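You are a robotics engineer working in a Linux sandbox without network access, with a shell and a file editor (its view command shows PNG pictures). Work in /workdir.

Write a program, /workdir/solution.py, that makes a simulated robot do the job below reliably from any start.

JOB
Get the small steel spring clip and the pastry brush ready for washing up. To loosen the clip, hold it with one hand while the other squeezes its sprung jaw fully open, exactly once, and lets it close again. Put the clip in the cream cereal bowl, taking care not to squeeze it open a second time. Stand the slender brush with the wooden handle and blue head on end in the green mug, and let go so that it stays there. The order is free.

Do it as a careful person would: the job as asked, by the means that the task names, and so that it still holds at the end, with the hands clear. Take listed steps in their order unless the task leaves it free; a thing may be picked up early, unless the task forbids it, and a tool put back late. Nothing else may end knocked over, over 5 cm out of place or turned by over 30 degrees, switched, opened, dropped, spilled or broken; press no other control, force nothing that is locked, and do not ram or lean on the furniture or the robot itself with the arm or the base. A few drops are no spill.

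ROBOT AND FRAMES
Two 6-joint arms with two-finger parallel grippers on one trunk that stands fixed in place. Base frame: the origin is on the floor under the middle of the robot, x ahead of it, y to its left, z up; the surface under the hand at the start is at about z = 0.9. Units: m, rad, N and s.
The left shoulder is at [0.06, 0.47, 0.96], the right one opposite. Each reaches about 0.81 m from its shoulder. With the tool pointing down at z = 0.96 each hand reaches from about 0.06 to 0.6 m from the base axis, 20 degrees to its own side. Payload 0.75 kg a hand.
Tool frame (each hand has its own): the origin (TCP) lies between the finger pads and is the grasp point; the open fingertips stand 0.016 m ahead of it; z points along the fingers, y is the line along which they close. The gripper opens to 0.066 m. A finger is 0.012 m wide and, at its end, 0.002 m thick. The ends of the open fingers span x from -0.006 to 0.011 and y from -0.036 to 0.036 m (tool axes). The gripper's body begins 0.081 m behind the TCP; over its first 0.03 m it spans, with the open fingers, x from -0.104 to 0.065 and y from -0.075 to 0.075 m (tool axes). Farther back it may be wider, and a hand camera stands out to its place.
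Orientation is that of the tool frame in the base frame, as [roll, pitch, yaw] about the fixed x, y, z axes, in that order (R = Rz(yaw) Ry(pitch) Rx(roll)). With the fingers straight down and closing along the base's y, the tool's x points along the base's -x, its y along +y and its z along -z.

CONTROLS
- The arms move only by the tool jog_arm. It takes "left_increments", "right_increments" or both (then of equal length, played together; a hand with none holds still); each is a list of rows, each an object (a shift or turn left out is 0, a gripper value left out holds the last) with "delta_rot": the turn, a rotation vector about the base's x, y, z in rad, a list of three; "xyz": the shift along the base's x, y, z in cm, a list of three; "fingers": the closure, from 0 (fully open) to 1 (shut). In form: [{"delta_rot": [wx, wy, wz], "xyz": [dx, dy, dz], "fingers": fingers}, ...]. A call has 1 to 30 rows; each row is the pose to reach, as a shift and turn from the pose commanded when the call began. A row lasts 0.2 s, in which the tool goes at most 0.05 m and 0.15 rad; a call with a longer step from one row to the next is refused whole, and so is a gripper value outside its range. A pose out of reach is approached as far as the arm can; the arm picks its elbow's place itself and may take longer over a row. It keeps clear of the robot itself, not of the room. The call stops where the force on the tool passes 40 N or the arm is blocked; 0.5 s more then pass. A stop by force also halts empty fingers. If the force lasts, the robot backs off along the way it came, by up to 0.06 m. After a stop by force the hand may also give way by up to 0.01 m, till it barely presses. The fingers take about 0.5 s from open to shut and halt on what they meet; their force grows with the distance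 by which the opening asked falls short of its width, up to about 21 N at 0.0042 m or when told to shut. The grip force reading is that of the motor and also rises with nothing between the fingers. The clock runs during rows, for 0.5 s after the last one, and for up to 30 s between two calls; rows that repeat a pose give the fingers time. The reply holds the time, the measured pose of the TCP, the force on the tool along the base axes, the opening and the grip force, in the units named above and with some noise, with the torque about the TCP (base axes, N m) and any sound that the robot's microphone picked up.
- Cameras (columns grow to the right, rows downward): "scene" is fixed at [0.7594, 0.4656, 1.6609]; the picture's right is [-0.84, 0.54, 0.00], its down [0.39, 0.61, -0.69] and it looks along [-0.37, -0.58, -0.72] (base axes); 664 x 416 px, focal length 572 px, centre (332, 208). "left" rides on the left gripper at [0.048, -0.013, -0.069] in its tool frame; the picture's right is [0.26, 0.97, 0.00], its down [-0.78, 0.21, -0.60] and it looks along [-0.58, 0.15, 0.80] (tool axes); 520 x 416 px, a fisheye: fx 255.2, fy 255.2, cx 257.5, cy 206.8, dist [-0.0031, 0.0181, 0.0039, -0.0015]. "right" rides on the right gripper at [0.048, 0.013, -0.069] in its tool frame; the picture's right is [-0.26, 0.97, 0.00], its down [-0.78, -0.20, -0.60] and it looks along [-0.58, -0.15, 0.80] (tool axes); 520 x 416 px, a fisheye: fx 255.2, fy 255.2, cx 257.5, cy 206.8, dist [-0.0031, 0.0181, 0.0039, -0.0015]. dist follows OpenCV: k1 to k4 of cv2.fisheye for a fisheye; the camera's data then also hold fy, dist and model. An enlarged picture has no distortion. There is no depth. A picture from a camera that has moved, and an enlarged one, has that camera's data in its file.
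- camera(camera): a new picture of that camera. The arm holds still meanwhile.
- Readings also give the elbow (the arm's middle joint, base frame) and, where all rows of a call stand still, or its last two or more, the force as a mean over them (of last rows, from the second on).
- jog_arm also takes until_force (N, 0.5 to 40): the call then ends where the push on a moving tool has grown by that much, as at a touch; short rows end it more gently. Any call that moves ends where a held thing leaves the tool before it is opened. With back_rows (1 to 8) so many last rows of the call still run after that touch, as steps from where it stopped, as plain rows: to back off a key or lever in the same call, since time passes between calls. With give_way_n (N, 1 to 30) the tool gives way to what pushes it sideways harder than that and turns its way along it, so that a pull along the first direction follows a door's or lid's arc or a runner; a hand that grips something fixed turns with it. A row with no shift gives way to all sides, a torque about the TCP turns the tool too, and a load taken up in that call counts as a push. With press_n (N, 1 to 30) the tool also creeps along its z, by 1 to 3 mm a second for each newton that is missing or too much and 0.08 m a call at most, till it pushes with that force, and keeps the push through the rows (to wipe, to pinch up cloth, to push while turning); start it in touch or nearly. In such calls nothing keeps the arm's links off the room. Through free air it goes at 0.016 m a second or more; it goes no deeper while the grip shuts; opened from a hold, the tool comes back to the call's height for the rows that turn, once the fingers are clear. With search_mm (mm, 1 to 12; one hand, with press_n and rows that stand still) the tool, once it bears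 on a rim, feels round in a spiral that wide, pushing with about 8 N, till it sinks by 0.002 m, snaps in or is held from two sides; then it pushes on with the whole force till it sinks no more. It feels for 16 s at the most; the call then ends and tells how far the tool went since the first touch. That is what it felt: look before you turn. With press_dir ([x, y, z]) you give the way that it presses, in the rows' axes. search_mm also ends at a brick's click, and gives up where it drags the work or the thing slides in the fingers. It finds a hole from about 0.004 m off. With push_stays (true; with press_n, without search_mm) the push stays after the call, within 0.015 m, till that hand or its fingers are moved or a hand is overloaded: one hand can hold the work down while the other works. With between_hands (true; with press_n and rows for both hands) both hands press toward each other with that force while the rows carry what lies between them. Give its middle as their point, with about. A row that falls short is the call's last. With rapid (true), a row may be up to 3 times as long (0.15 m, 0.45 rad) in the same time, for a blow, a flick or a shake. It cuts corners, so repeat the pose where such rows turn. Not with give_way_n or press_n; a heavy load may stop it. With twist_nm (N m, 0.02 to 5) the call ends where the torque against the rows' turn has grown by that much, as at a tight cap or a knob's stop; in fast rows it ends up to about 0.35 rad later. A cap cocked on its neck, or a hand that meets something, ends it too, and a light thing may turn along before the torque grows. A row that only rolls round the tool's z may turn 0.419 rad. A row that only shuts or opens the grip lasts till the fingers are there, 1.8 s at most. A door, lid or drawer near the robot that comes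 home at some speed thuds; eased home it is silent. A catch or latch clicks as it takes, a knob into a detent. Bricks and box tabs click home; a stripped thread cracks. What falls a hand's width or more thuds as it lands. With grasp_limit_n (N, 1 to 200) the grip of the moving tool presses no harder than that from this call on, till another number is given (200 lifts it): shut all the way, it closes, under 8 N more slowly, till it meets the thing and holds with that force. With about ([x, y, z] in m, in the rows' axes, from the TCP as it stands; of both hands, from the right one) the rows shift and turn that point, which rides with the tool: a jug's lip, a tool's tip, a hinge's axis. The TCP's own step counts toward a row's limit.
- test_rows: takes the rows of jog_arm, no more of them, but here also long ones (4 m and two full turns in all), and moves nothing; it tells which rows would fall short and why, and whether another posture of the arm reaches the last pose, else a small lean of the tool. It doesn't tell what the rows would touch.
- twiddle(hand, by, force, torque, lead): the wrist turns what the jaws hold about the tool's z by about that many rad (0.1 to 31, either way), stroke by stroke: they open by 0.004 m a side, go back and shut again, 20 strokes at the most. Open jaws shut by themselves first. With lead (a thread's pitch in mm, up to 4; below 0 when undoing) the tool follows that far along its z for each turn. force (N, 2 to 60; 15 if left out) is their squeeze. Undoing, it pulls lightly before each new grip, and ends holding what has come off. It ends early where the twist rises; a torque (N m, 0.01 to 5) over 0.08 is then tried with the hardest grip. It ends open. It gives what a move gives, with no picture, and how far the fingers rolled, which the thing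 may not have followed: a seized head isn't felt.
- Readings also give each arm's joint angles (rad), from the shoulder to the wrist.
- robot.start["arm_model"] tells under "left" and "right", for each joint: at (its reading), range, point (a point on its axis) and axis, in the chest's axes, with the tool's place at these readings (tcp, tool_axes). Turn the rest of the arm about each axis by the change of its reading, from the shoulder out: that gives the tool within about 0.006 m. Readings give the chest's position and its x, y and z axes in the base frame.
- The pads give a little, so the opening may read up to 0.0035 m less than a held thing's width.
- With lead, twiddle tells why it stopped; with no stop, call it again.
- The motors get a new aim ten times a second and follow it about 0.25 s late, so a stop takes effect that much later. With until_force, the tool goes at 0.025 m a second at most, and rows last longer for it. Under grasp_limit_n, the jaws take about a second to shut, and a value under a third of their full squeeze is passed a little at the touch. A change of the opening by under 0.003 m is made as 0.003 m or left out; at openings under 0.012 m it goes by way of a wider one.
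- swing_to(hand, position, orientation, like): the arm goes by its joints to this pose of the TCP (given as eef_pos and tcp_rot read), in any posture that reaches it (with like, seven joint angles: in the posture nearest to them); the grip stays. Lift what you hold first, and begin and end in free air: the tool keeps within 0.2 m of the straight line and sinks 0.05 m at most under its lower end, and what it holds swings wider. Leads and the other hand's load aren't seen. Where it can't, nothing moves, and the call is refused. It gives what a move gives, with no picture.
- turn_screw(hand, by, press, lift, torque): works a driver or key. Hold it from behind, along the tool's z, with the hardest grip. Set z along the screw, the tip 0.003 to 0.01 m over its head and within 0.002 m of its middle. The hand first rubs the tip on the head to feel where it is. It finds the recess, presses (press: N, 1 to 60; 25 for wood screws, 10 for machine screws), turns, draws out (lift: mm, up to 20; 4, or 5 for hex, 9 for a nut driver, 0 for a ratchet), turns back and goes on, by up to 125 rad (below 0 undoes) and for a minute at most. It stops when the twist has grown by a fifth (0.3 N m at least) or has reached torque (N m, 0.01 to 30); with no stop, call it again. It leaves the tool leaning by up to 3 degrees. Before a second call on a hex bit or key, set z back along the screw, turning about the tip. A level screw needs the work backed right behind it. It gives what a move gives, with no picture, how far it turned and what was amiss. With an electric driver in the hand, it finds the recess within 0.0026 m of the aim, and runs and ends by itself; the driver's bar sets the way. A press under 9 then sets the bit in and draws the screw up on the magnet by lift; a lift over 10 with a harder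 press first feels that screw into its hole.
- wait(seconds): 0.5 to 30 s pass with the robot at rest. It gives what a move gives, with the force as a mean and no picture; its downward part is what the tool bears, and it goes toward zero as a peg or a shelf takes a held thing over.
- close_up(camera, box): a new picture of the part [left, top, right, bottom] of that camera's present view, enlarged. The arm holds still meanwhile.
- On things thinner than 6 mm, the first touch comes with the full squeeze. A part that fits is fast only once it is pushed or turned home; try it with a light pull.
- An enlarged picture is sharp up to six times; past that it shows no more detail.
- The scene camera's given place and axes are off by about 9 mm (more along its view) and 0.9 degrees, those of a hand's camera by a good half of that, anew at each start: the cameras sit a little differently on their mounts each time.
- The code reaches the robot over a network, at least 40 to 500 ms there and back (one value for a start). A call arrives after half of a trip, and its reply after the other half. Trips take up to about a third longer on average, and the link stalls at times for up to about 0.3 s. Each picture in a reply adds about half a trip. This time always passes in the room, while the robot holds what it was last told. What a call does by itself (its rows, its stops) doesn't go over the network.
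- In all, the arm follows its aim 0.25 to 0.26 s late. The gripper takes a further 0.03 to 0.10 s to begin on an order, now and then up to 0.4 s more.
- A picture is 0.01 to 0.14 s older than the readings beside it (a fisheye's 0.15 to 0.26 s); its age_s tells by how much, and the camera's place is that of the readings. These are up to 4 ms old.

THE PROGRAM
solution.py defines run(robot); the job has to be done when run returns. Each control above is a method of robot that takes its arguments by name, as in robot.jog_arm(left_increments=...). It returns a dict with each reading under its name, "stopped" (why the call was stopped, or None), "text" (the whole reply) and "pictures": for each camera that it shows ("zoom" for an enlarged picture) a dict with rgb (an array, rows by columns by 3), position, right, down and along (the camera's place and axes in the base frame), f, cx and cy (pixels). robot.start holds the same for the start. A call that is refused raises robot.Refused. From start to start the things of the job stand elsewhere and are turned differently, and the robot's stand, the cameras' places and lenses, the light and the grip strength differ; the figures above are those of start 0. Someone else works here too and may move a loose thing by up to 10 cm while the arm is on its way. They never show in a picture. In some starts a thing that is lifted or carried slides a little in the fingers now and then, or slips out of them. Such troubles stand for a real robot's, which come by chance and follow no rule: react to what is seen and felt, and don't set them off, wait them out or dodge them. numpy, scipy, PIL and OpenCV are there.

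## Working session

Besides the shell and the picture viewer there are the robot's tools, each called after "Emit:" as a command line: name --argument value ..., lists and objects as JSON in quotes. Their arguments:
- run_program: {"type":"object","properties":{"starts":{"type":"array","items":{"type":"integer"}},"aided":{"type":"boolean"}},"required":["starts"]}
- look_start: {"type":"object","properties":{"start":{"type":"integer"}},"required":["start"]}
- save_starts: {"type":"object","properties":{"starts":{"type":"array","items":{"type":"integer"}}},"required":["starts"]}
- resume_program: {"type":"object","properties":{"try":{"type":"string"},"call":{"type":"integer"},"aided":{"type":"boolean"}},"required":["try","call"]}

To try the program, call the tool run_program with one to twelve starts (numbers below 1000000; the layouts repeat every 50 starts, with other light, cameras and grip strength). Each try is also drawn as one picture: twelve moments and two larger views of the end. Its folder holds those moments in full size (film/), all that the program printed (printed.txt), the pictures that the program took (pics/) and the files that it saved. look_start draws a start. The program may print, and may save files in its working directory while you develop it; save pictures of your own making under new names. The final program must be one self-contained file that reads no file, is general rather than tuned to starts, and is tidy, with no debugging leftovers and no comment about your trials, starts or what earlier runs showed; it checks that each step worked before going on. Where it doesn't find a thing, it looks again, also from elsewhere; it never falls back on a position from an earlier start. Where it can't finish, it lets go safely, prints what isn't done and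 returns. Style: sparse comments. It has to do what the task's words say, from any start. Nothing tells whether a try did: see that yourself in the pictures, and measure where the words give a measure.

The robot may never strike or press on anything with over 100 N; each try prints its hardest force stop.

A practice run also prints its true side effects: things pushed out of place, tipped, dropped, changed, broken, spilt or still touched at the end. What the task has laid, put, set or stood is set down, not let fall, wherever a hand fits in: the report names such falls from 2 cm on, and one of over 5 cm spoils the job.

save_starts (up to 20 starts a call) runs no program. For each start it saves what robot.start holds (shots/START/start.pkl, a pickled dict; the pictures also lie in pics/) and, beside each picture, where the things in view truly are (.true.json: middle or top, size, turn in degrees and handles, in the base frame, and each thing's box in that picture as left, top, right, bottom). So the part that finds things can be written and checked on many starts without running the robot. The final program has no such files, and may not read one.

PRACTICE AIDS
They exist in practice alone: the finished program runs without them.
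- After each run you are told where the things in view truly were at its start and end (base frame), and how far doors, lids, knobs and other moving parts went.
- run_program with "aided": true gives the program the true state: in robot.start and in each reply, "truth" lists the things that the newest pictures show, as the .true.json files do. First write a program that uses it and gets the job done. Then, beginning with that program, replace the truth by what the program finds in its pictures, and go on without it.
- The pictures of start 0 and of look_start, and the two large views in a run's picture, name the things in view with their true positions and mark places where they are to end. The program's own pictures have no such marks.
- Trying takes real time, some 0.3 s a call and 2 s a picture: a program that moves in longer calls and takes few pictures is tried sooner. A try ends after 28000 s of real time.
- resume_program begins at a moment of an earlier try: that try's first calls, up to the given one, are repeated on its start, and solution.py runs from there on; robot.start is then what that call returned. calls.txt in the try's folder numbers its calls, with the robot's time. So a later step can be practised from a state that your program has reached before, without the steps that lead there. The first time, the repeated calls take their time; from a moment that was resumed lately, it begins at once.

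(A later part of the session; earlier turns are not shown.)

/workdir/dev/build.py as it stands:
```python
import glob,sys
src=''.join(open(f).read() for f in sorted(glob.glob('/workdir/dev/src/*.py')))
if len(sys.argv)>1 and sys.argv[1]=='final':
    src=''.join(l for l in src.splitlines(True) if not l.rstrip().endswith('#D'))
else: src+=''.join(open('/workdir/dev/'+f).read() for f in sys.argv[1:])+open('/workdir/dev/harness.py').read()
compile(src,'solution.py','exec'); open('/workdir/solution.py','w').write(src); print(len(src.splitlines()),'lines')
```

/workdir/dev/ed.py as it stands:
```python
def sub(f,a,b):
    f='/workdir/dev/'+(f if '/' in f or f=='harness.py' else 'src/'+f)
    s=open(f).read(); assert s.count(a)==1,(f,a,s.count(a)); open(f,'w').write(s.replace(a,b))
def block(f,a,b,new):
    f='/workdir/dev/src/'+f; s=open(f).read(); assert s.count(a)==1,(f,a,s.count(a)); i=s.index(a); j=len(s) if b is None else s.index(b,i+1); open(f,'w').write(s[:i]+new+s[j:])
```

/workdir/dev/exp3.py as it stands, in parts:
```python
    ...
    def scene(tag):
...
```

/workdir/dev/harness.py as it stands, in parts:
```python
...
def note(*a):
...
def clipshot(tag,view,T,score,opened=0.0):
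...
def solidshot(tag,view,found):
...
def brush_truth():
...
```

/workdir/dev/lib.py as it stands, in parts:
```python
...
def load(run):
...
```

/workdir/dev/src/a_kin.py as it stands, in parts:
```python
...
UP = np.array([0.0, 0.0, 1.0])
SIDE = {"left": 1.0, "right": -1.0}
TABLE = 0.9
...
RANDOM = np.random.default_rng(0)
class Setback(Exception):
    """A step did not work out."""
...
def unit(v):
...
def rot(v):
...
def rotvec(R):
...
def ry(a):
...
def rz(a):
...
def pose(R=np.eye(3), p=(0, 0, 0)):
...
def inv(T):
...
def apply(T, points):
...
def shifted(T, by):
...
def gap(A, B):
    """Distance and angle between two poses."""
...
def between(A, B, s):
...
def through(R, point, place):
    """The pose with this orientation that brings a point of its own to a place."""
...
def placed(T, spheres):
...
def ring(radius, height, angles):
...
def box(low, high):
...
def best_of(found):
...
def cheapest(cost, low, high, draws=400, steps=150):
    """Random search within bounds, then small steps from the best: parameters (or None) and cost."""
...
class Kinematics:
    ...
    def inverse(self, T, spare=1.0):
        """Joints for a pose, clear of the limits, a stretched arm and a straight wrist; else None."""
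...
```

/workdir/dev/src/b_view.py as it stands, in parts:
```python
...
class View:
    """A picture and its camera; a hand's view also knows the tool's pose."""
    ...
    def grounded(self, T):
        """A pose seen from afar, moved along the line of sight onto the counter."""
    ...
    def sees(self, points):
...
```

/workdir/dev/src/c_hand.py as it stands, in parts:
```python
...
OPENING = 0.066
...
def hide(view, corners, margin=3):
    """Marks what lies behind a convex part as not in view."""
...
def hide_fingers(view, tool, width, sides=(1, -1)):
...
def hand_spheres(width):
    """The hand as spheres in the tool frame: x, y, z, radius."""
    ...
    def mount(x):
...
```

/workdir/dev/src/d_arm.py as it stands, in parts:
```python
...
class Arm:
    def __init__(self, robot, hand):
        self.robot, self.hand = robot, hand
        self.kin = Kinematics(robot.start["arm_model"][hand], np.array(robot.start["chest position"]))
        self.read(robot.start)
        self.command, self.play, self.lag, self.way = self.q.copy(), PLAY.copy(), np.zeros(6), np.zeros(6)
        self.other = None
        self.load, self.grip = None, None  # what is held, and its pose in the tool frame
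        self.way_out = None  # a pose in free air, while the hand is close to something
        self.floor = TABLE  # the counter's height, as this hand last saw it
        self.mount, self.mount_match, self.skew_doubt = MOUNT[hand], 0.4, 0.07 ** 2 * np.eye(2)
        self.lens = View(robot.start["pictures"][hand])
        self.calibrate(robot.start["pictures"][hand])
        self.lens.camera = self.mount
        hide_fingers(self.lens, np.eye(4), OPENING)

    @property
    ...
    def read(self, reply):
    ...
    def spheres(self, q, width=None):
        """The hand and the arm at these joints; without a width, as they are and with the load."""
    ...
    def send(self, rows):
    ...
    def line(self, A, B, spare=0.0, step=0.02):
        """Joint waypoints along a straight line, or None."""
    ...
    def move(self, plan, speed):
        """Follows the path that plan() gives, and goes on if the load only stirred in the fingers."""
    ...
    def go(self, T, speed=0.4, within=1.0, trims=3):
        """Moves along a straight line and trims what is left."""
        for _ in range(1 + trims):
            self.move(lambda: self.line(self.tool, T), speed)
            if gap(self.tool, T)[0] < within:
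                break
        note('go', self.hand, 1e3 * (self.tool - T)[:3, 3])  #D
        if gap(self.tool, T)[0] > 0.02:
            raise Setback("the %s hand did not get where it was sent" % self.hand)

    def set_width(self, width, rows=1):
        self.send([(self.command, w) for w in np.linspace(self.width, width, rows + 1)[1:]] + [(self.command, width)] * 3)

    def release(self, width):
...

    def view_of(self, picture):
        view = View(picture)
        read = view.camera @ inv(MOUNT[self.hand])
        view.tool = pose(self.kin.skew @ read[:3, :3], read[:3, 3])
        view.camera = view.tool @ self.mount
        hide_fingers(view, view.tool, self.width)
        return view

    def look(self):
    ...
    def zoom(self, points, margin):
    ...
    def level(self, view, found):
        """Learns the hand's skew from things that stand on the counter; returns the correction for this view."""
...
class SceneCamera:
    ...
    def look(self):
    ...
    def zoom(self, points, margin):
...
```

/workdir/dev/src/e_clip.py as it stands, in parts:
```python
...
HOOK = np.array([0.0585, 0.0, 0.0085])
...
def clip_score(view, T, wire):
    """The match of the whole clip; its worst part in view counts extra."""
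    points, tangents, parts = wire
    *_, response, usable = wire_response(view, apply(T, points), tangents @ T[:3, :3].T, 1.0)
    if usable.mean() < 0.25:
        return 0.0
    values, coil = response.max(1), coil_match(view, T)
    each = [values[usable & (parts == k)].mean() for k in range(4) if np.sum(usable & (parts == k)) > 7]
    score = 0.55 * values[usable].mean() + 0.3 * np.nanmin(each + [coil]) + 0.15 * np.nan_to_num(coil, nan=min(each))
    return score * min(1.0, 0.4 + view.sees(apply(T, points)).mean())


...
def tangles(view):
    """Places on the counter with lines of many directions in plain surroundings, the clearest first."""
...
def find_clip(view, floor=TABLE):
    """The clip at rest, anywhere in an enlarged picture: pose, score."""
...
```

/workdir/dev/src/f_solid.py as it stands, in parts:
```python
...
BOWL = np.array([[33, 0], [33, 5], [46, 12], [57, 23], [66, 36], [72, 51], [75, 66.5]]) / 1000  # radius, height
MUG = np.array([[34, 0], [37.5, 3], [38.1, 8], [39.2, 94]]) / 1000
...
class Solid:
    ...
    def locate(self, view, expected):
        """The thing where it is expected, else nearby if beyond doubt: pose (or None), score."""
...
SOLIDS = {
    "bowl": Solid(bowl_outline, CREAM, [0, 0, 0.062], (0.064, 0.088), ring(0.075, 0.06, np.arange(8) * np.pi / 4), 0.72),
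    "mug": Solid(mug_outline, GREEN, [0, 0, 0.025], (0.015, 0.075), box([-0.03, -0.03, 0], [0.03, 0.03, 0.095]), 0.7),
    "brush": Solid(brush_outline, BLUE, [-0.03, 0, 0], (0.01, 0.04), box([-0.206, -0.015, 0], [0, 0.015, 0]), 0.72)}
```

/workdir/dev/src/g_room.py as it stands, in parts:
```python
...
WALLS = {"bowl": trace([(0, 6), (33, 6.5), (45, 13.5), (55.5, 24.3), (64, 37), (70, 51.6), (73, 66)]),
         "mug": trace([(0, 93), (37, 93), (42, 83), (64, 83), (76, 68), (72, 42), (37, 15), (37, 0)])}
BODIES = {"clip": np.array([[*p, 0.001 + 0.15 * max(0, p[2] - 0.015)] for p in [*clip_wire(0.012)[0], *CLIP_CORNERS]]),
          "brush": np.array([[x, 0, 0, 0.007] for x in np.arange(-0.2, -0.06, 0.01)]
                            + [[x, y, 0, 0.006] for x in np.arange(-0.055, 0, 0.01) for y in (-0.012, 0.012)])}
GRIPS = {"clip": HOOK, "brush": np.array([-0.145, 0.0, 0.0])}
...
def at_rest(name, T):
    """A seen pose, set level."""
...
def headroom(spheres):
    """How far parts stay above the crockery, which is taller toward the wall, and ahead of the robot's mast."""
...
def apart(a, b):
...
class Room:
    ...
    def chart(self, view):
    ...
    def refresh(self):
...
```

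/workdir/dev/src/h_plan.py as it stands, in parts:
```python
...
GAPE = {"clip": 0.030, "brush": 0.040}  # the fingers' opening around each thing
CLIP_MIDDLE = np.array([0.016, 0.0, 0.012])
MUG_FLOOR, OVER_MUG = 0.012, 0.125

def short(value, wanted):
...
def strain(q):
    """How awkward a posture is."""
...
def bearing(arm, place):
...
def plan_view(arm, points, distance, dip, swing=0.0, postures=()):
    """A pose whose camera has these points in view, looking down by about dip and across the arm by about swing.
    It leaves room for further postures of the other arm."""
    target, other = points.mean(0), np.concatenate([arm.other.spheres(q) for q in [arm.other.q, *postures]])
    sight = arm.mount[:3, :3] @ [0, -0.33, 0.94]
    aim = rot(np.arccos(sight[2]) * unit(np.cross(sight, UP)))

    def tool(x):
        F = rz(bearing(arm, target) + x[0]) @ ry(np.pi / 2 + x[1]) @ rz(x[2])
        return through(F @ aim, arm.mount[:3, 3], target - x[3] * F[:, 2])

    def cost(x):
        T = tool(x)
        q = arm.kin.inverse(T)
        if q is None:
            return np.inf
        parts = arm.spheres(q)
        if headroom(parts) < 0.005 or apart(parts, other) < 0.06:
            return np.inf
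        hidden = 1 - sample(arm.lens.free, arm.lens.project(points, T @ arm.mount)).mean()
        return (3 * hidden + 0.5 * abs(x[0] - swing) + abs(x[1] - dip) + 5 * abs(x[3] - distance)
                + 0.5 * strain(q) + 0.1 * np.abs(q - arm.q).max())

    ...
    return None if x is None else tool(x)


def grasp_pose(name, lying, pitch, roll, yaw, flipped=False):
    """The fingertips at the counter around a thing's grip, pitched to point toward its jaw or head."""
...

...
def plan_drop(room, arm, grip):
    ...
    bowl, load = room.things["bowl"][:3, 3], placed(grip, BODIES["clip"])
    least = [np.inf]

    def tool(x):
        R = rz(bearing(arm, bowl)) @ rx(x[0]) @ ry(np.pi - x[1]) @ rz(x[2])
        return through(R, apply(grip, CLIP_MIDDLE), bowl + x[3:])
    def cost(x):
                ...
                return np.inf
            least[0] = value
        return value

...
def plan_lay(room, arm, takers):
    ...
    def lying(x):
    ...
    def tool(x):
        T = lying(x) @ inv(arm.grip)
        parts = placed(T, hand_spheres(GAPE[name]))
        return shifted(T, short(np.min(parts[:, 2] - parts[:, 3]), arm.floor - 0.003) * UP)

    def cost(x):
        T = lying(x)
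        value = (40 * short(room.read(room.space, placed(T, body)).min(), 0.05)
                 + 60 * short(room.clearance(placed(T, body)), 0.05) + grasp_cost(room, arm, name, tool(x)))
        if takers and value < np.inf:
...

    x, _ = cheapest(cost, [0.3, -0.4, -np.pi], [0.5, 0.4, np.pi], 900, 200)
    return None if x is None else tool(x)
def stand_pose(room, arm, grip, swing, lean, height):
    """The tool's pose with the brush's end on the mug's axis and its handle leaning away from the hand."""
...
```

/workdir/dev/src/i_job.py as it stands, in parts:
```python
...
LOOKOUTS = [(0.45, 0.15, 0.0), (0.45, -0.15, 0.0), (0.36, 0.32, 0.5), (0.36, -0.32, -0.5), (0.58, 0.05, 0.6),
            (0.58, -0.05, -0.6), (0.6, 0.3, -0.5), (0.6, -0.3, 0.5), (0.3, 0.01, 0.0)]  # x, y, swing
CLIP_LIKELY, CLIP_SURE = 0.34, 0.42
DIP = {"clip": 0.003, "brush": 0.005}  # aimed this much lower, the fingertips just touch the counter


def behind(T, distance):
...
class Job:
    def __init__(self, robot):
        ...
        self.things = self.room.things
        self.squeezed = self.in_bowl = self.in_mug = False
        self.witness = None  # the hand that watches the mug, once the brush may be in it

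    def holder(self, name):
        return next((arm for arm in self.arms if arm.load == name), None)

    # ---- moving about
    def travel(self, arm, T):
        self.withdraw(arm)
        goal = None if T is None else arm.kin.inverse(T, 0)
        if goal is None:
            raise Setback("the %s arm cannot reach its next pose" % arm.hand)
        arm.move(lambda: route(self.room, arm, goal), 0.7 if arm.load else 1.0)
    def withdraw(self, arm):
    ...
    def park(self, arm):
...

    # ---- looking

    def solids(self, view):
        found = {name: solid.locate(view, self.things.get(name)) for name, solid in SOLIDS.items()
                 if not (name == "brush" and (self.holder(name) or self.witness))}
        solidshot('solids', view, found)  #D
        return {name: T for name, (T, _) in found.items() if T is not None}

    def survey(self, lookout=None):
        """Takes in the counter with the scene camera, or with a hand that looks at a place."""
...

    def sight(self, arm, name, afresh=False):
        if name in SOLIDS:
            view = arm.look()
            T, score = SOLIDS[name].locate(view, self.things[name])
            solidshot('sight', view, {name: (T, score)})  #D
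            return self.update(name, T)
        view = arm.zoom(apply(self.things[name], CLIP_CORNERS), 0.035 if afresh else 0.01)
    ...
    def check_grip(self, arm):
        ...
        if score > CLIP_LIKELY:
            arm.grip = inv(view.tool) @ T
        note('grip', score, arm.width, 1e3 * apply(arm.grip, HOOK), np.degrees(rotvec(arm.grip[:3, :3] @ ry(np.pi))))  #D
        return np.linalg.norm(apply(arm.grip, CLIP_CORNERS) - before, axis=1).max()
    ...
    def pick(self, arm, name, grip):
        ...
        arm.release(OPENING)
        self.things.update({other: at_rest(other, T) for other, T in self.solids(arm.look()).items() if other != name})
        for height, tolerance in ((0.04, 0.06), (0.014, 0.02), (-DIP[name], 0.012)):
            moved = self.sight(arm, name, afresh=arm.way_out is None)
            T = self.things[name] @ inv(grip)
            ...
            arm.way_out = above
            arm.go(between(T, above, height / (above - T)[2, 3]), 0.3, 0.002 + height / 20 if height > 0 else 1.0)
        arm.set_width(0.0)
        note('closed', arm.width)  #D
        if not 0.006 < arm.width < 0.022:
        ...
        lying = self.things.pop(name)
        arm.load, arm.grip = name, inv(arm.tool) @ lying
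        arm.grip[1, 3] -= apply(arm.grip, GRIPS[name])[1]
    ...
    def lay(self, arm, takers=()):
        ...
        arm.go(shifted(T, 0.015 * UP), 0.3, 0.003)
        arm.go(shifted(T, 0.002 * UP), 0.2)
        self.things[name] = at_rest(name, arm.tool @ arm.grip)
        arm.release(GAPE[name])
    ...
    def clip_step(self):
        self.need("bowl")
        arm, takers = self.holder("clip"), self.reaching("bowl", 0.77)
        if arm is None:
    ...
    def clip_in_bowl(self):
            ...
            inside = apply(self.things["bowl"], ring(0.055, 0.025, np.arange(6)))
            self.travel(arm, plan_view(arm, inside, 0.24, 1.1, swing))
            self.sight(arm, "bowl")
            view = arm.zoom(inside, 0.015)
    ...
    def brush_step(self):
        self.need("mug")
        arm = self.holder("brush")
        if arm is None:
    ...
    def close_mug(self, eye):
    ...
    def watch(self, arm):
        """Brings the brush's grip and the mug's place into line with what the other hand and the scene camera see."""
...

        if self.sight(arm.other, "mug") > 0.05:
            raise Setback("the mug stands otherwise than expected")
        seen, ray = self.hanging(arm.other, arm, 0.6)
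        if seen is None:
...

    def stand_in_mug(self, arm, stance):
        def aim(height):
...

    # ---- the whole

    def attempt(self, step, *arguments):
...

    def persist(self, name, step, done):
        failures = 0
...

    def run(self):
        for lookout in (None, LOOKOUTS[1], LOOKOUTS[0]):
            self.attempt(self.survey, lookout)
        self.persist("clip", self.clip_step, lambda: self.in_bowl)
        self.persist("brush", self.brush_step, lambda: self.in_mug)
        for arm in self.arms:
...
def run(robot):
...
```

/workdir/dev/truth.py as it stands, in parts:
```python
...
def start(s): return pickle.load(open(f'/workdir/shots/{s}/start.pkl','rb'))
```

```bash
cd /workdir/dev && export OMP_NUM_THREADS=1 OPENBLAS_NUM_THREADS=1; cat > t.py <<'E'
from ed import *
sub('e_clip.py','''    score = 0.55 * values[usable].mean() + 0.3 * np.nanmin(each + [coil]) + 0.15 * np.nan_to_num(coil, nan=min(each))''',
'''    score = 0.5 * values[usable].mean() + 0.4 * np.nanmin(each + [coil + 0.15]) + 0.1 * np.nan_to_num(coil, nan=min(each))''')
# ---- arm
sub('d_arm.py','''        self.lens.camera = self.mount
        hide_fingers(self.lens, np.eye(4), OPENING)
''','')
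sub('d_arm.py','self.move(lambda: self.line(self.tool, T), speed)','self.move(lambda: self.line(self.tool, T, -0.3), speed)')
sub('d_arm.py','''    def set_width(self''','''    def touch_down(self, T):
        """Sinks through this pose until the counter holds the hand up, and takes the pressure off."""
        for depth in (0.002, 0.005, 0.008, 0.011):
            aim = shifted(T, -depth * UP)
            self.go(aim, 0.25)
            if (self.tool - aim)[2, 3] > 0.002:
                self.lag = self.lag + self.q - self.kin.inverse(aim, -0.3)
                break
        self.send([(self.q + self.lag - 0.55 * self.way * self.play, None)] * 2)

    def set_width(self''')
sub('d_arm.py','''    def view_of(self''','''    def window(self):
        """A view in the tool frame that tells what is left to see past the fingers, open or with their load."""
        view = View(self.robot.start["pictures"][self.hand])
        view.camera = self.mount
        hide_fingers(view, np.eye(4), self.width if self.load else OPENING)
        if self.load:
            hide(view, apply(self.grip, BODIES[self.load][:, :3]), 12)
        return view

    def view_of(self''')
# ---- plan
sub('h_plan.py','MUG_FLOOR, OVER_MUG = 0.012, 0.125','MUG_FLOOR, OVER_MUG = 0.015, 0.125')
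block('h_plan.py','    sight = arm.mount','def grasp_pose','''    window, aside = arm.window(), 0.5 * bool(arm.load)

    def tool(x):
        sight = arm.mount[:3, :3] @ unit([aside * np.sign(x[4]), -0.35 - 0.3 * aside, 1])
        F = rz(bearing(arm, target) + x[0]) @ ry(np.pi / 2 + x[1]) @ rz(x[2])
        return through(F @ rot(np.arccos(sight[2]) * unit(np.cross(sight, UP))), arm.mount[:3, 3], target - x[3] * F[:, 2])

    def cost(x):
        T = tool(x)
        q = arm.kin.inverse(T)
        if q is None:
            return np.inf
        parts = arm.spheres(q)
        if headroom(parts) < 0.005 or apart(parts, other) < 0.06:
            return np.inf
        return (3 * (1 - window.sees(apply(inv(T), points)).mean()) + 0.5 * abs(x[0] - swing) + abs(x[1] - dip)
                + 5 * abs(x[3] - distance) + 0.5 * strain(q) + 0.1 * np.abs(q - arm.q).max())

    x, _ = cheapest(cost, [-1.3, max(0.15, dip - 0.7), -3, 0.8 * distance, -1], [1.3, dip + 0.4, 3, 1.8 * distance, 1], 500)
    return None if x is None else tool(x)


''')
sub('h_plan.py','''    least = [np.inf]

    def tool(x):
        R = rz(bearing(arm, bowl))''','''    window, rim, least = arm.window(), bowl + ring(*BOWL[-1], np.arange(40) * np.pi / 20), [np.inf]

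    def tool(x):
        R = rz(bearing(arm, bowl))''')
sub('h_plan.py','''            least[0] = value
''','''            value += 3 * short(window.sees(apply(inv(above), rim)).mean(), 0.5)
            least[0] = min(least[0], value)
''')
# ---- job
sub('i_job.py','''DIP = {"clip": 0.003, "brush": 0.005}  # aimed this much lower, the fingertips just touch the counter
''','')
sub('i_job.py','''        self.squeezed = self.in_bowl = self.in_mug = False
        self.witness = None  # the hand that watches the mug, once the brush may be in it
''','''        self.missed = {name: [] for name in [*BODIES, *WALLS]}  # where each thing was expected in vain
        self.squeezed = self.in_bowl = self.in_mug = False
        self.witness = None  # the hand that watches the mug, once the brush may be in it
        self.patience = 0
''')
block('i_job.py','    def survey(self','    def sight(self','''    def take_in(self, view, found):
        """Notes where things stand. A hand's view from afar is the least exact, and only counts if it brings news."""
        for name, T in found.items():
            T, middle = at_rest(name, view.grounded(T)), SOLIDS[name].bounds.mean(0)
            far = 0.0 if view.tool is None else np.linalg.norm(apply(T, middle) - view.tool[:3, 3])
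            if name not in self.things or far < 0.22 or np.linalg.norm(apply(T - self.things[name], middle)) > 0.15 * far:
                self.things[name] = T

    def survey(self, lookout=None):
        """Takes in the counter with the scene camera, or with a hand that looks at a place."""
        eye = self.scene
        if lookout:
            eye = self.holder() or self.arms[int(lookout[1] < 0)]
            self.park(eye.other)
            self.face(eye, ring(0.1, TABLE, np.arange(6)) + [*lookout[:2], 0], 0.36, 0.95, lookout[2])
        view = eye.look()
        found = self.solids(view)
        correction = eye.level(view, found) if lookout else np.eye(4)
        self.take_in(view, {name: correction @ T for name, T in found.items()})
        self.room.chart(view)
        note('survey', lookout, {n: self.things[n][:3, 3] for n in found}, lookout and np.degrees(rotvec(eye.kin.skew)))  #D
        return eye, view

    def search(self, name, lookout):
        eye, view = self.survey(lookout)
        found = []
        for place in tangles(view)[:5] if name == "clip" else []:
            close = eye.zoom(place, 0.075)
            T, score = find_clip(close)
            clipshot('spot', close, T, score)  #D
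            if score > CLIP_LIKELY:
                T = at_rest("clip", close.grounded(T))
                found.append((T, score - 0.07 * sum(gap(T, miss)[0] < 0.06 for miss in self.missed["clip"])))
            if best_of(found)[1] > CLIP_SURE:
                break
        if best_of(found)[1] > CLIP_LIKELY:
            self.things["clip"] = best_of(found)[0]

    def need(self, name):
        """Looks from one place after another until it is known where a thing is."""
        for lookout in [None] + [(*miss[:2, 3], 0.0) for miss in self.missed[name][-1:]] + LOOKOUTS:
            if name in self.things:
                break
            if lookout in LOOKOUTS and self.holder():
                self.lay(self.holder(), self.arms)
            self.attempt(self.search, name, lookout)
        if name not in self.things:
            self.patience -= 5
            raise Setback("the %s is nowhere to be seen" % name)
        self.room.refresh()

    def update(self, name, seen):
        """Notes a close sighting; returns how far the thing is from where it was taken to be."""
        expected = self.things.pop(name)
        if seen is None:
            self.missed[name].append(expected)
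            raise Setback("the %s is not where it was" % name)
        self.things[name] = at_rest(name, seen)
        points = BODIES[name][:, :3] if name in BODIES else np.zeros((1, 3))
        note('update', name, 1e3 * (apply(self.things[name], GRIPS.get(name, UP * 0)) - apply(expected, GRIPS.get(name, UP * 0))), np.degrees(rotvec(seen[:3, :3] @ expected[:3, :3].T)))  #D
        return np.linalg.norm(apply(self.things[name], points) - apply(expected, points), axis=1).max()

''')
sub('i_job.py','''    def holder(self, name):
        return next((arm for arm in self.arms if arm.load == name), None)
''','''    def holder(self):
        return next((arm for arm in self.arms if arm.load), None)
''')
sub('i_job.py','''    # ---- looking

    def solids(self, view):
        found = {name: solid.locate(view, self.things.get(name)) for name, solid in SOLIDS.items()
                 if not (name == "brush" and (self.holder(name) or self.witness))}
''','''    def face(self, arm, *view):
        self.travel(arm, plan_view(arm, *view))
        if not arm.load:
            arm.release(OPENING)

    # ---- looking

    def solids(self, view):
        lifted = self.witness or any(arm.load == "brush" for arm in self.arms)
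        found = {name: SOLIDS[name].locate(view, self.things.get(name)) for name in (WALLS if lifted else SOLIDS)}
''')
sub('i_job.py','''            arm.grip = inv(view.tool) @ T
''','''            T = inv(view.tool) @ T
            steadied = between(arm.grip, T, 0.6 if gap(arm.grip, T)[1] < 0.14 else 1.0)
            arm.grip = through(steadied[:3, :3], HOOK, apply(T, HOOK))
''')
sub('i_job.py','''        self.things.update({other: at_rest(other, T) for other, T in self.solids(arm.look()).items() if other != name})
        for height, tolerance in ((0.04, 0.06), (0.014, 0.02), (-DIP[name], 0.012)):
''','''        view = arm.look()
        self.take_in(view, {other: T for other, T in self.solids(view).items() if other != name})
        for height, tolerance in ((0.04, 0.06), (0.014, 0.02), (0.0, 0.014)):
''')
sub('i_job.py','''            arm.go(between(T, above, height / (above - T)[2, 3]), 0.3, 0.002 + height / 20 if height > 0 else 1.0)
        arm.set_width(0.0)
''','''            if height:
                arm.go(between(T, above, height / (above - T)[2, 3]), 0.3, 0.002 + height / 20)
        arm.touch_down(T)
        arm.set_width(0.0)
''')
sub('i_job.py','''        arm.go(shifted(T, 0.002 * UP), 0.2)
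''','''        arm.touch_down(shifted(T, 0.002 * UP))
''')
sub('i_job.py','self.holder("clip"), self.reaching','self.holder(), self.reaching')
sub('i_job.py','arm = self.holder("brush")','arm = self.holder()')
sub('i_job.py','''            self.travel(arm, plan_view(arm, inside, 0.24, 1.1, swing))
''','''            self.face(arm, inside, 0.24, 1.1, swing)
''')
sub('i_job.py','''        self.withdraw(arm)
        arm.release(OPENING)

    def clip_in_bowl''','''        self.withdraw(arm)

    def clip_in_bowl''')
sub('i_job.py','''        if self.sight(arm.other, "mug") > 0.05:
            raise Setback("the mug stands otherwise than expected")
        seen, ray''','''        seen, ray''')
block('i_job.py','    def stand_in_mug(self','    # ---- the whole','''    def face_mug(self, eye, swing, postures=()):
        column = np.concatenate([ring(0.035, z, np.arange(6)) for z in np.arange(0, 0.34, 0.04)])
        self.face(eye, apply(self.things["mug"], column), 0.28, 0.35, -swing * SIDE[eye.hand], postures)

    def stand_in_mug(self, arm, stance):
        def aim(height):
            return stand_pose(self.room, arm, arm.grip, *stance, height)

        eye = arm.other
        postures = [arm.kin.inverse(T, 0) for T in (aim(OVER_MUG), aim(MUG_FLOOR), behind(aim(MUG_FLOOR), 0.07))]
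        self.park(eye)
        self.witness = eye
        self.travel(arm, aim(OVER_MUG + 0.015))
        self.face_mug(eye, RANDOM.uniform(0.3, 0.8), postures)
        view = eye.look()
        eye.level(view, self.solids(view))
        for _ in range(5):
            if self.sight(eye, "mug") > 0.05:
                raise Setback("the mug stands otherwise than expected")
            sighted = self.things["mug"]
            self.watch(arm)
            if gap(arm.tool, aim(OVER_MUG - 0.008))[0] < 0.007 and gap(arm.tool, aim(0))[1] < 0.08:
                break
            arm.go(aim(OVER_MUG - 0.008), 0.3, 0.003)
        else:
            raise Setback("the brush does not come to rest over the mug")
        arm.way_out = aim(OVER_MUG - 0.008)
        arm.go(aim(OVER_MUG - 0.018), 0.3, 0.003, 1)
        arm.go(aim(MUG_FLOOR), 0.3)
        self.scene.zoom(sighted[:3, 3] + 0.1 * UP, 0.13); note('low', brush_truth())  #D
        self.things["mug"] = sighted
        if self.sight(eye, "mug") > 0.02:
            raise Setback("the mug has moved")
        self.things["brush"] = arm.tool @ arm.grip
        arm.release(0.045)
        arm.way_out = behind(arm.tool, 0.07)
        self.park(arm)

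    def handle_in_mug(self, eye):
        """The pose of the brush, if this camera sees its handle rise out of the mug."""
        mug = self.close_mug(eye)
        if mug is None:
            return None
        view = eye.zoom(apply(mug, box([-0.07, -0.07, 0.07], [0.07, 0.07, 0.2])), 0.03)
        hide(view, apply(mug, np.concatenate([ring(r, z, np.arange(0, 6.2, 0.4)) for r, z in MUG])), 0)
        turns = [rz(a) @ ry(lean) @ rz(spin) @ ry(np.pi / 2)
                 for a in np.arange(0, 6.2, 0.2) for lean in (0.25, 0.4, 0.55) for spin in (0.0, 0.8, -0.8)]
        T, score = SOLIDS["brush"].search(view, turns, apply(mug, 0.037 * UP), 0.02, 0.015, 0.06)
        solidshot('stood', view, {'brush': (T, score)}); note('stood', score, 1e3 * (T - mug)[:3, 3], T[:3, 0], brush_truth())  #D
        return shifted(T, (self.things["mug"] - T)[:3, 3]) if score > 0.55 and gap(T, mug)[0] < 0.08 else None

    def brush_in_mug(self, eye):
        self.park(eye.other)
        for swing in (None, 0.1, 0.9):
            if swing:
                self.face_mug(eye, swing)
            for camera in (eye, self.scene):
                T = self.handle_in_mug(camera)
                if T is not None:
                    self.things["brush"] = T
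                    return True
        self.witness = None
        self.things.pop("brush", None)
        return False

''')
block('i_job.py','    def persist(self','    def run(self','''    def persist(self, step, done):
        self.patience = 24
        while not done() and self.patience > 0:
            self.patience -= 1
            if not self.attempt(step):
                for arm in sorted(self.arms, key=lambda arm: bool(arm.load)):
                    self.attempt(self.withdraw, arm)
                    arm.mishaps += 1
                    if arm.load and arm.mishaps > 4:
                        self.attempt(self.lay, arm, self.arms)
        for _ in range(3):
            if self.holder():
                self.attempt(self.lay, self.holder())

''')
sub('i_job.py','self.persist("clip", self','self.persist(self')
sub('i_job.py','self.persist("brush", self','self.persist(self')
sub('i_job.py','arm.load, arm.grip = name, inv(arm.tool) @ lying','arm.load, arm.grip, arm.mishaps = name, inv(arm.tool) @ lying, 0')
sub('d_arm.py','''        self.way_out = None ''','''        self.mishaps = 0  # setbacks since the load was taken
        self.way_out = None ''')
E
python t.py; grep -n "holder(" src/i_job.py; python build.py
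```

```text
25:    def holder(self):
72:            eye = self.holder() or self.arms[int(lookout[1] < 0)]
103:            if lookout in LOOKOUTS and self.holder():
104:                self.lay(self.holder(), self.arms)
209:        arm, takers = self.holder(), self.reaching("bowl", 0.77)
326:        arm = self.holder()
464:            if self.holder():
465:                self.attempt(self.lay, self.holder())
1850 lines
```

```bash
cd /workdir/dev && export OMP_NUM_THREADS=1 OPENBLAS_NUM_THREADS=1; cat > t.py <<'E'
from ed import *
sub('h_plan.py','''        T = lying(x) @ inv(arm.grip)
        parts = placed(T, hand_spheres(GAPE[name]))
        return shifted(T, short(np.min(parts[:, 2] - parts[:, 3]), arm.floor - 0.003) * UP)
''','''        T = lying(x) @ inv(arm.grip)
        T = pose(rot(x[3] * np.cross(UP, T[:3, 2])) @ T[:3, :3], T[:3, 3])
        parts = placed(T, np.r_[hand_spheres(GAPE[name]), placed(arm.grip, body)])
        return shifted(T, short(np.min(parts[:, 2] - parts[:, 3]), arm.floor - 0.003) * UP)
''')
sub('h_plan.py','''        value = (40 * short(room.read(room.space, placed(T, body)).min(), 0.05)
''','''        value = (40 * short(room.read(room.space, placed(T, body)).min(), 0.05) + 3 * x[3]
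''')
sub('h_plan.py','''[0.3, -0.4, -np.pi], [0.5, 0.4, np.pi], 900, 200)''','''[0.3, -0.4, -np.pi, 0], [0.5, 0.4, np.pi, 1], 900, 400)''')
sub('i_job.py','''        self.things.pop(name)
        raise Setback("no hand''','''        self.missed[name].append(self.things.pop(name))
        raise Setback("no hand''')
sub('i_job.py','''        self.persist(self.brush_step''','''        if not self.holder():
            self.persist(self.brush_step''')
E
python t.py; python build.py
```

```text
1852 lines
```

Emit:
run_program --starts '[15,26,27,43,47,14,32,31]' --aided true

```text
start 15: the program ran to its end; ended at 426 s after 185 calls; force stops 0; side effects: none; picture: runs/013_start15/film.png
truly, at the start (base frame, m): wire hanging clip middle [0.52, 0.064, 0.906], turned -135.0 degrees; clip jaw middle [0.502, 0.08, 0.925], turned to -20.0 degrees (shut -20.0, open 24.0); used cereal bowl middle [0.618, 0.09, 0.934], turned -100.0 degrees; oil brush middle [0.411, -0.103, 0.906], turned -67.0 degrees; used mug middle [0.58, -0.136, 0.947], turned 0.0 degrees
truly, at the end (base frame, m): wire hanging clip middle [0.627, 0.093, 0.923], turned 175.0 degrees; clip jaw middle [0.598, 0.089, 0.915], turned to -20.0 degrees (shut -20.0, open 24.0); used cereal bowl middle [0.618, 0.09, 0.934], turned -100.0 degrees; oil brush middle [0.59, -0.117, 1.004], turned -144.0 degrees; mug top [0.562, -0.136, 0.907], turned 0.0 degrees; dial middle [0.615, -0.56, 0.948], turned to 0.0 degrees (shut 0.0, open 355.0); kitchen timer middle [0.615, -0.56, 0.917], turned -90.0 degrees; burnt milk pan middle [0.615, -0.35, 0.949], turned -82.0 degrees
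truly, parts that move: clip jaw turns from -20 (shut) to 24 (open) degrees: -20 at the start, -20 to 24 on the way, -20 at the end; dial turns from 0 (shut) to 355 (open) degrees: 0 at the start, 0 to 0 on the way, 0 at the end; cutlery unit drawer slides from 0 (shut) to 565 (open) mm: 0 at the start, 0 to 0 on the way, 0 at the end; kettle lid turns from 0 (shut) to 82 (open) degrees: -0 at the start, -0 to -0 on the way, -0 at the end
Setback: the clip is not where it was.
Setback: the right arm has no way to its next pose.
Done.

start 26: the program ran to its end; ended at 351 s after 148 calls; force stops 0; side effects: none; picture: runs/013_start26/film.png
truly, at the start (base frame, m): wire hanging clip middle [0.481, 0.113, 0.906], turned -121.0 degrees; clip jaw middle [0.46, 0.125, 0.925], turned to -20.0 degrees (shut -20.0, open 24.0); used cereal bowl middle [0.669, 0.066, 0.934], turned 113.0 degrees; oil brush middle [0.343, 0.021, 0.906], turned 90.0 degrees; dial middle [0.565, -0.56, 0.948], turned to 0.0 degrees (shut 0.0, open 355.0); used mug middle [0.497, -0.062, 0.947], turned 8.0 degrees; kitchen timer middle [0.565, -0.56, 0.917], turned -90.0 degrees; burnt milk pan middle [0.565, -0.35, 0.949], turned -82.0 degrees; used teaspoon middle [0.56, 0.26, 0.907], turned -10.0 degrees; kettle lid middle [0.644, -0.747, 1.115], turned to -0.0 degrees (shut 0.0, open 82.0); cutlery unit drawer middle [0.498, 0.17, 0.777], slid to 0.0 (shut 0.0, open 0.565)
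truly, at the end (base frame, m): wire hanging clip middle [0.658, 0.073, 0.941], turned 146.0 degrees; clip jaw middle [0.66, 0.07, 0.91], turned to -20.0 degrees (shut -20.0, open 24.0); used cereal bowl middle [0.669, 0.066, 0.934], turned 113.0 degrees; oil brush middle [0.502, -0.043, 0.998], turned -134.0 degrees; mug top [0.479, -0.065, 0.907], turned 8.0 degrees; dial middle [0.565, -0.56, 0.948], turned to 0.0 degrees (shut 0.0, open 355.0); kitchen timer middle [0.565, -0.56, 0.917], turned -90.0 degrees; burnt milk pan middle [0.565, -0.35, 0.949], turned -82.0 degrees
truly, parts that move: clip jaw turns from -20 (shut) to 24 (open) degrees: -20 at the start, -20 to 24 on the way, -20 at the end; dial turns from 0 (shut) to 355 (open) degrees: 0 at the start, 0 to 0 on the way, 0 at the end; kettle lid turns from 0 (shut) to 82 (open) degrees: -0 at the start, -0 to -0 on the way, -0 at the end; cutlery unit drawer slides from 0 (shut) to 565 (open) mm: 0 at the start, 0 to 0 on the way, 0 at the end
Done.

start 27: the program ran to its end; ended at 347 s after 134 calls; force stops 0; side effects: none; picture: runs/013_start27/film.png
truly, at the start (base frame, m): wire hanging clip middle [0.494, 0.092, 0.906], turned -140.0 degrees; clip jaw middle [0.478, 0.11, 0.925], turned to -20.0 degrees (shut -20.0, open 24.0); used cereal bowl middle [0.623, 0.182, 0.934], turned 82.0 degrees; oil brush middle [0.306, 0.052, 0.906], turned 135.0 degrees; dial middle [0.565, -0.51, 0.948], turned to 0.0 degrees (shut 0.0, open 355.0); kitchen timer middle [0.565, -0.51, 0.917], turned -90.0 degrees; used teaspoon middle [0.56, 0.31, 0.907], turned -10.0 degrees; burnt milk pan middle [0.565, -0.3, 0.949], turned -82.0 degrees; used mug middle [0.511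, -0.068, 0.947], turned 2.0 degrees; kettle lid middle [0.644, -0.697, 1.115], turned to -0.0 degrees (shut 0.0, open 82.0); cutlery unit drawer middle [0.498, 0.22, 0.777], slid to 0.0 (shut 0.0, open 0.565)
truly, at the end (base frame, m): wire hanging clip middle [0.625, 0.187, 0.92], turned 44.0 degrees; clip jaw middle [0.64, 0.169, 0.94], turned to -20.0 degrees (shut -20.0, open 24.0); used cereal bowl middle [0.623, 0.182, 0.934], turned 82.0 degrees; oil brush middle [0.5, -0.036, 1.006], turned -107.0 degrees; mug top [0.493, -0.069, 0.907], turned 2.0 degrees; dial middle [0.565, -0.51, 0.948], turned to 0.0 degrees (shut 0.0, open 355.0); kitchen timer middle [0.565, -0.51, 0.917], turned -90.0 degrees; burnt milk pan middle [0.565, -0.3, 0.949], turned -82.0 degrees; used teaspoon middle [0.56, 0.31, 0.907], turned -10.0 degrees; kettle lid middle [0.644, -0.697, 1.115], turned to -0.0 degrees (shut 0.0, open 82.0)
truly, parts that move: clip jaw turns from -20 (shut) to 24 (open) degrees: -20 at the start, -20 to 24 on the way, -20 at the end; dial turns from 0 (shut) to 355 (open) degrees: 0 at the start, 0 to 0 on the way, 0 at the end; kettle lid turns from 0 (shut) to 82 (open) degrees: -0 at the start, -0 to -0 on the way, -0 at the end; cutlery unit drawer slides from 0 (shut) to 565 (open) mm: 0 at the start, 0 to 0 on the way, 0 at the end
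Done.

start 43: the program ran to its end; ended at 308 s after 146 calls; force stops 0; side effects: none; picture: runs/013_start43/film.png
truly, at the start (base frame, m): wire hanging clip middle [0.573, 0.123, 0.906], turned -34.0 degrees; clip jaw middle [0.56, 0.102, 0.925], turned to -20.0 degrees (shut -20.0, open 24.0); used cereal bowl middle [0.681, 0.116, 0.934], turned -106.0 degrees; oil brush middle [0.381, 0.011, 0.906], turned 171.0 degrees; mug top [0.545, -0.101, 0.907], turned -129.0 degrees; used mug middle [0.534, -0.115, 0.947], turned -129.0 degrees
truly, at the end (base frame, m): wire hanging clip middle [0.672, 0.123, 0.941], turned 155.0 degrees; clip jaw middle [0.674, 0.12, 0.91], turned to -20.0 degrees (shut -20.0, open 24.0); used cereal bowl middle [0.681, 0.116, 0.934], turned -106.0 degrees; oil brush middle [0.578, -0.109, 1.006], turned 163.0 degrees; mug top [0.545, -0.101, 0.907], turned -129.0 degrees; dial middle [0.615, -0.56, 0.948], turned to 0.0 degrees (shut 0.0, open 355.0); kitchen timer middle [0.615, -0.56, 0.917], turned -90.0 degrees; burnt milk pan middle [0.615, -0.35, 0.949], turned -82.0 degrees
truly, parts that move: clip jaw turns from -20 (shut) to 24 (open) degrees: -20 at the start, -20 to 24 on the way, -20 at the end; dial turns from 0 (shut) to 355 (open) degrees: 0 at the start, 0 to 0 on the way, 0 at the end; cutlery unit drawer slides from 0 (shut) to 565 (open) mm: 0 at the start, 0 to 0 on the way, 0 at the end
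Done.

start 47: the program ran to its end; ended at 338 s after 139 calls; force stops 0; side effects: none; picture: runs/013_start47/film.png
truly, at the start (base frame, m): wire hanging clip middle [0.319, 0.255, 0.906], turned -88.0 degrees; clip jaw middle [0.295, 0.253, 0.925], turned to -20.0 degrees (shut -20.0, open 24.0); used cereal bowl middle [0.534, 0.151, 0.934], turned -88.0 degrees; oil brush middle [0.318, -0.072, 0.906], turned -29.0 degrees; mug top [0.501, -0.059, 0.907], turned 33.0 degrees; dial middle [0.565, -0.51, 0.948], turned to 0.0 degrees (shut 0.0, open 355.0); kitchen timer middle [0.565, -0.51, 0.917], turned -90.0 degrees; used teaspoon middle [0.56, 0.31, 0.907], turned -10.0 degrees; burnt milk pan middle [0.565, -0.3, 0.949], turned -82.0 degrees; kettle lid middle [0.644, -0.697, 1.115], turned to -0.0 degrees (shut 0.0, open 82.0); cutlery unit drawer middle [0.498, 0.22, 0.777], slid to 0.0 (shut 0.0, open 0.565)
truly, at the end (base frame, m): wire hanging clip middle [0.528, 0.159, 0.919], turned 40.0 degrees; clip jaw middle [0.546, 0.139, 0.935], turned to -20.0 degrees (shut -20.0, open 24.0); used cereal bowl middle [0.534, 0.151, 0.934], turned -88.0 degrees; oil brush middle [0.525, -0.036, 1.004], turned -137.0 degrees; mug top [0.501, -0.059, 0.907], turned 33.0 degrees; dial middle [0.565, -0.51, 0.948], turned to 0.0 degrees (shut 0.0, open 355.0); kitchen timer middle [0.565, -0.51, 0.917], turned -90.0 degrees; burnt milk pan middle [0.565, -0.3, 0.949], turned -82.0 degrees; used teaspoon middle [0.56, 0.31, 0.907], turned -10.0 degrees; kettle lid middle [0.644, -0.697, 1.115], turned to -0.0 degrees (shut 0.0, open 82.0)
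truly, parts that move: clip jaw turns from -20 (shut) to 24 (open) degrees: -20 at the start, -20 to 24 on the way, -20 at the end; dial turns from 0 (shut) to 355 (open) degrees: 0 at the start, 0 to 0 on the way, 0 at the end; kettle lid turns from 0 (shut) to 82 (open) degrees: -0 at the start, -0 to -0 on the way, -0 at the end; cutlery unit drawer slides from 0 (shut) to 565 (open) mm: 0 at the start, 0 to 0 on the way, 0 at the end; left china cupboard door turns from 0 (shut) to 108 (open) degrees: 0 at the start, 0 to 0 on the way, 0 at the end
Setback: the bowl is not where it was.
Setback: the brush lies otherwise than expected.
Done.

start 14: the program ran to its end; ended at 272 s after 128 calls; force stops 0; side effects: none; picture: runs/013_start14/film.png
truly, at the start (base frame, m): wire hanging clip middle [0.44, 0.04, 0.906], turned 171.0 degrees; clip jaw middle [0.443, 0.064, 0.925], turned to -20.0 degrees (shut -20.0, open 24.0); used cereal bowl middle [0.656, -0.116, 0.934], turned 153.0 degrees; oil brush middle [0.332, -0.315, 0.906], turned -10.0 degrees; mug top [0.525, -0.314, 0.907], turned 62.0 degrees; used mug middle [0.533, -0.298, 0.947], turned 62.0 degrees
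truly, at the end (base frame, m): wire hanging clip middle [0.665, -0.12, 0.924], turned -21.0 degrees; clip jaw middle [0.637, -0.112, 0.914], turned to -20.0 degrees (shut -20.0, open 24.0); used cereal bowl middle [0.656, -0.116, 0.934], turned 153.0 degrees; oil brush middle [0.556, -0.327, 1.008], turned 157.0 degrees; mug top [0.525, -0.314, 0.907], turned 62.0 degrees; used mug middle [0.533, -0.298, 0.947], turned 62.0 degrees; burnt milk pan middle [0.565, -0.55, 0.949], turned -82.0 degrees
truly, parts that move: clip jaw turns from -20 (shut) to 24 (open) degrees: -20 at the start, -20 to 24 on the way, -20 at the end; dial turns from 0 (shut) to 355 (open) degrees: 0 at the start, 0 to 0 on the way, 0 at the end
Setback: the right hand did not get where it was sent.
Setback: the left hand does not see the brush.
Done.

start 32: the program ran to its end; ended at 294 s after 138 calls; force stops 0; side effects: none; picture: runs/013_start32/film.png
truly, at the start (base frame, m): wire hanging clip middle [0.308, 0.05, 0.906], turned -85.0 degrees; clip jaw middle [0.284, 0.047, 0.925], turned to -20.0 degrees (shut -20.0, open 24.0); used cereal bowl middle [0.685, -0.157, 0.934], turned -169.0 degrees; oil brush middle [0.28, -0.246, 0.906], turned 51.0 degrees; mug top [0.53, -0.263, 0.907], turned -101.0 degrees; used mug middle [0.527, -0.281, 0.947], turned -101.0 degrees; burnt milk pan middle [0.565, -0.55, 0.949], turned -82.0 degrees; sponge middle [0.665, -0.315, 0.916]
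truly, at the end (base frame, m): wire hanging clip middle [0.692, -0.162, 0.923], turned -11.0 degrees; clip jaw middle [0.663, -0.17, 0.916], turned to -20.0 degrees (shut -20.0, open 24.0); used cereal bowl middle [0.685, -0.157, 0.934], turned -169.0 degrees; oil brush middle [0.561, -0.266, 0.997], turned 174.0 degrees; mug top [0.53, -0.263, 0.907], turned -101.0 degrees; burnt milk pan middle [0.565, -0.55, 0.949], turned -82.0 degrees; used mug middle [0.527, -0.281, 0.947], turned -101.0 degrees
truly, parts that move: clip jaw turns from -20 (shut) to 24 (open) degrees: -20 at the start, -20 to 24 on the way, -20 at the end; cutlery unit drawer slides from 0 (shut) to 565 (open) mm: 0 at the start, 0 to 0 on the way, 0 at the end
Setback: the bowl is farther than expected.
Setback: the left hand does not see the brush.
Done.

start 31: the program ran to its end; ended at 708 s after 297 calls; force stops 0; side effects: none; picture: runs/013_start31/film.png
truly, at the start (base frame, m): wire hanging clip middle [0.234, 0.146, 0.898], turned 127.0 degrees; clip jaw middle [0.25, 0.16, 0.921], turned to -20.0 degrees (shut -20.0, open 24.0); used cereal bowl middle [0.6, 0.127, 0.934], turned 178.0 degrees; oil brush middle [0.316, -0.175, 0.906], turned 178.0 degrees; used mug middle [0.525, -0.072, 0.947], turned -29.0 degrees; used teaspoon middle [0.56, 0.26, 0.907], turned -10.0 degrees; burnt milk pan middle [0.565, -0.35, 0.949], turned -82.0 degrees; cutlery unit drawer middle [0.498, 0.17, 0.777], slid to 0.0 (shut 0.0, open 0.565)
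truly, at the end (base frame, m): wire hanging clip middle [0.626, 0.124, 0.934], turned 0.0 degrees; clip jaw middle [0.603, 0.124, 0.913], turned to -20.0 degrees (shut -20.0, open 24.0); used cereal bowl middle [0.6, 0.127, 0.934], turned 178.0 degrees; oil brush middle [0.384, -0.118, 0.906], turned 178.0 degrees; mug top [0.509, -0.063, 0.907], turned -29.0 degrees; dial middle [0.565, -0.56, 0.948], turned to 0.0 degrees (shut 0.0, open 355.0); burnt milk pan middle [0.565, -0.35, 0.949], turned -82.0 degrees; kitchen timer middle [0.565, -0.56, 0.917], turned -90.0 degrees
truly, parts that move: clip jaw turns from -20 (shut) to 24 (open) degrees: -20 at the start, -20 to 24 on the way, -20 at the end; cutlery unit drawer slides from 0 (shut) to 565 (open) mm: 0 at the start, 0 to 0 on the way, 0 at the end; dial turns from 0 (shut) to 355 (open) degrees: 0 at the start, 0 to 0 on the way, 0 at the end
Setback: the clip has slid in the fingers.
Setback: the clip has slid in the fingers.
Setback: the brush lies otherwise than expected.
Setback: the brush lies otherwise than expected.
Setback: the brush lies otherwise than expected.
Setback: the brush lies otherwise than expected.
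Setback: no hand can get at the brush.
Setback: the brush lies otherwise than expected.
Setback: the brush lies otherwise than expected.
Setback: no hand can get at the brush.
Setback: the brush lies otherwise than expected.
Setback: the brush lies otherwise than expected.
Setback: the brush lies otherwise than expected.
Setback: no hand can get at the brush.
Setback: the brush lies otherwise than expected.
Setback: the brush lies otherwise than expected.
Setback: the brush lies otherwise than expected.
Setback: no hand can get at the brush.
Setback: the brush lies otherwise than expected.
Setback: the brush lies otherwise than expected.
Setback: no hand can get at the brush.
Setback: the brush lies otherwise than expected.
Setback: the brush lies otherwise than expected.
Setback: no hand can get at the brush.
Setback: the brush lies otherwise than expected.
Setback: the brush lies otherwise than expected.
Not done: the brush in the mug.
```

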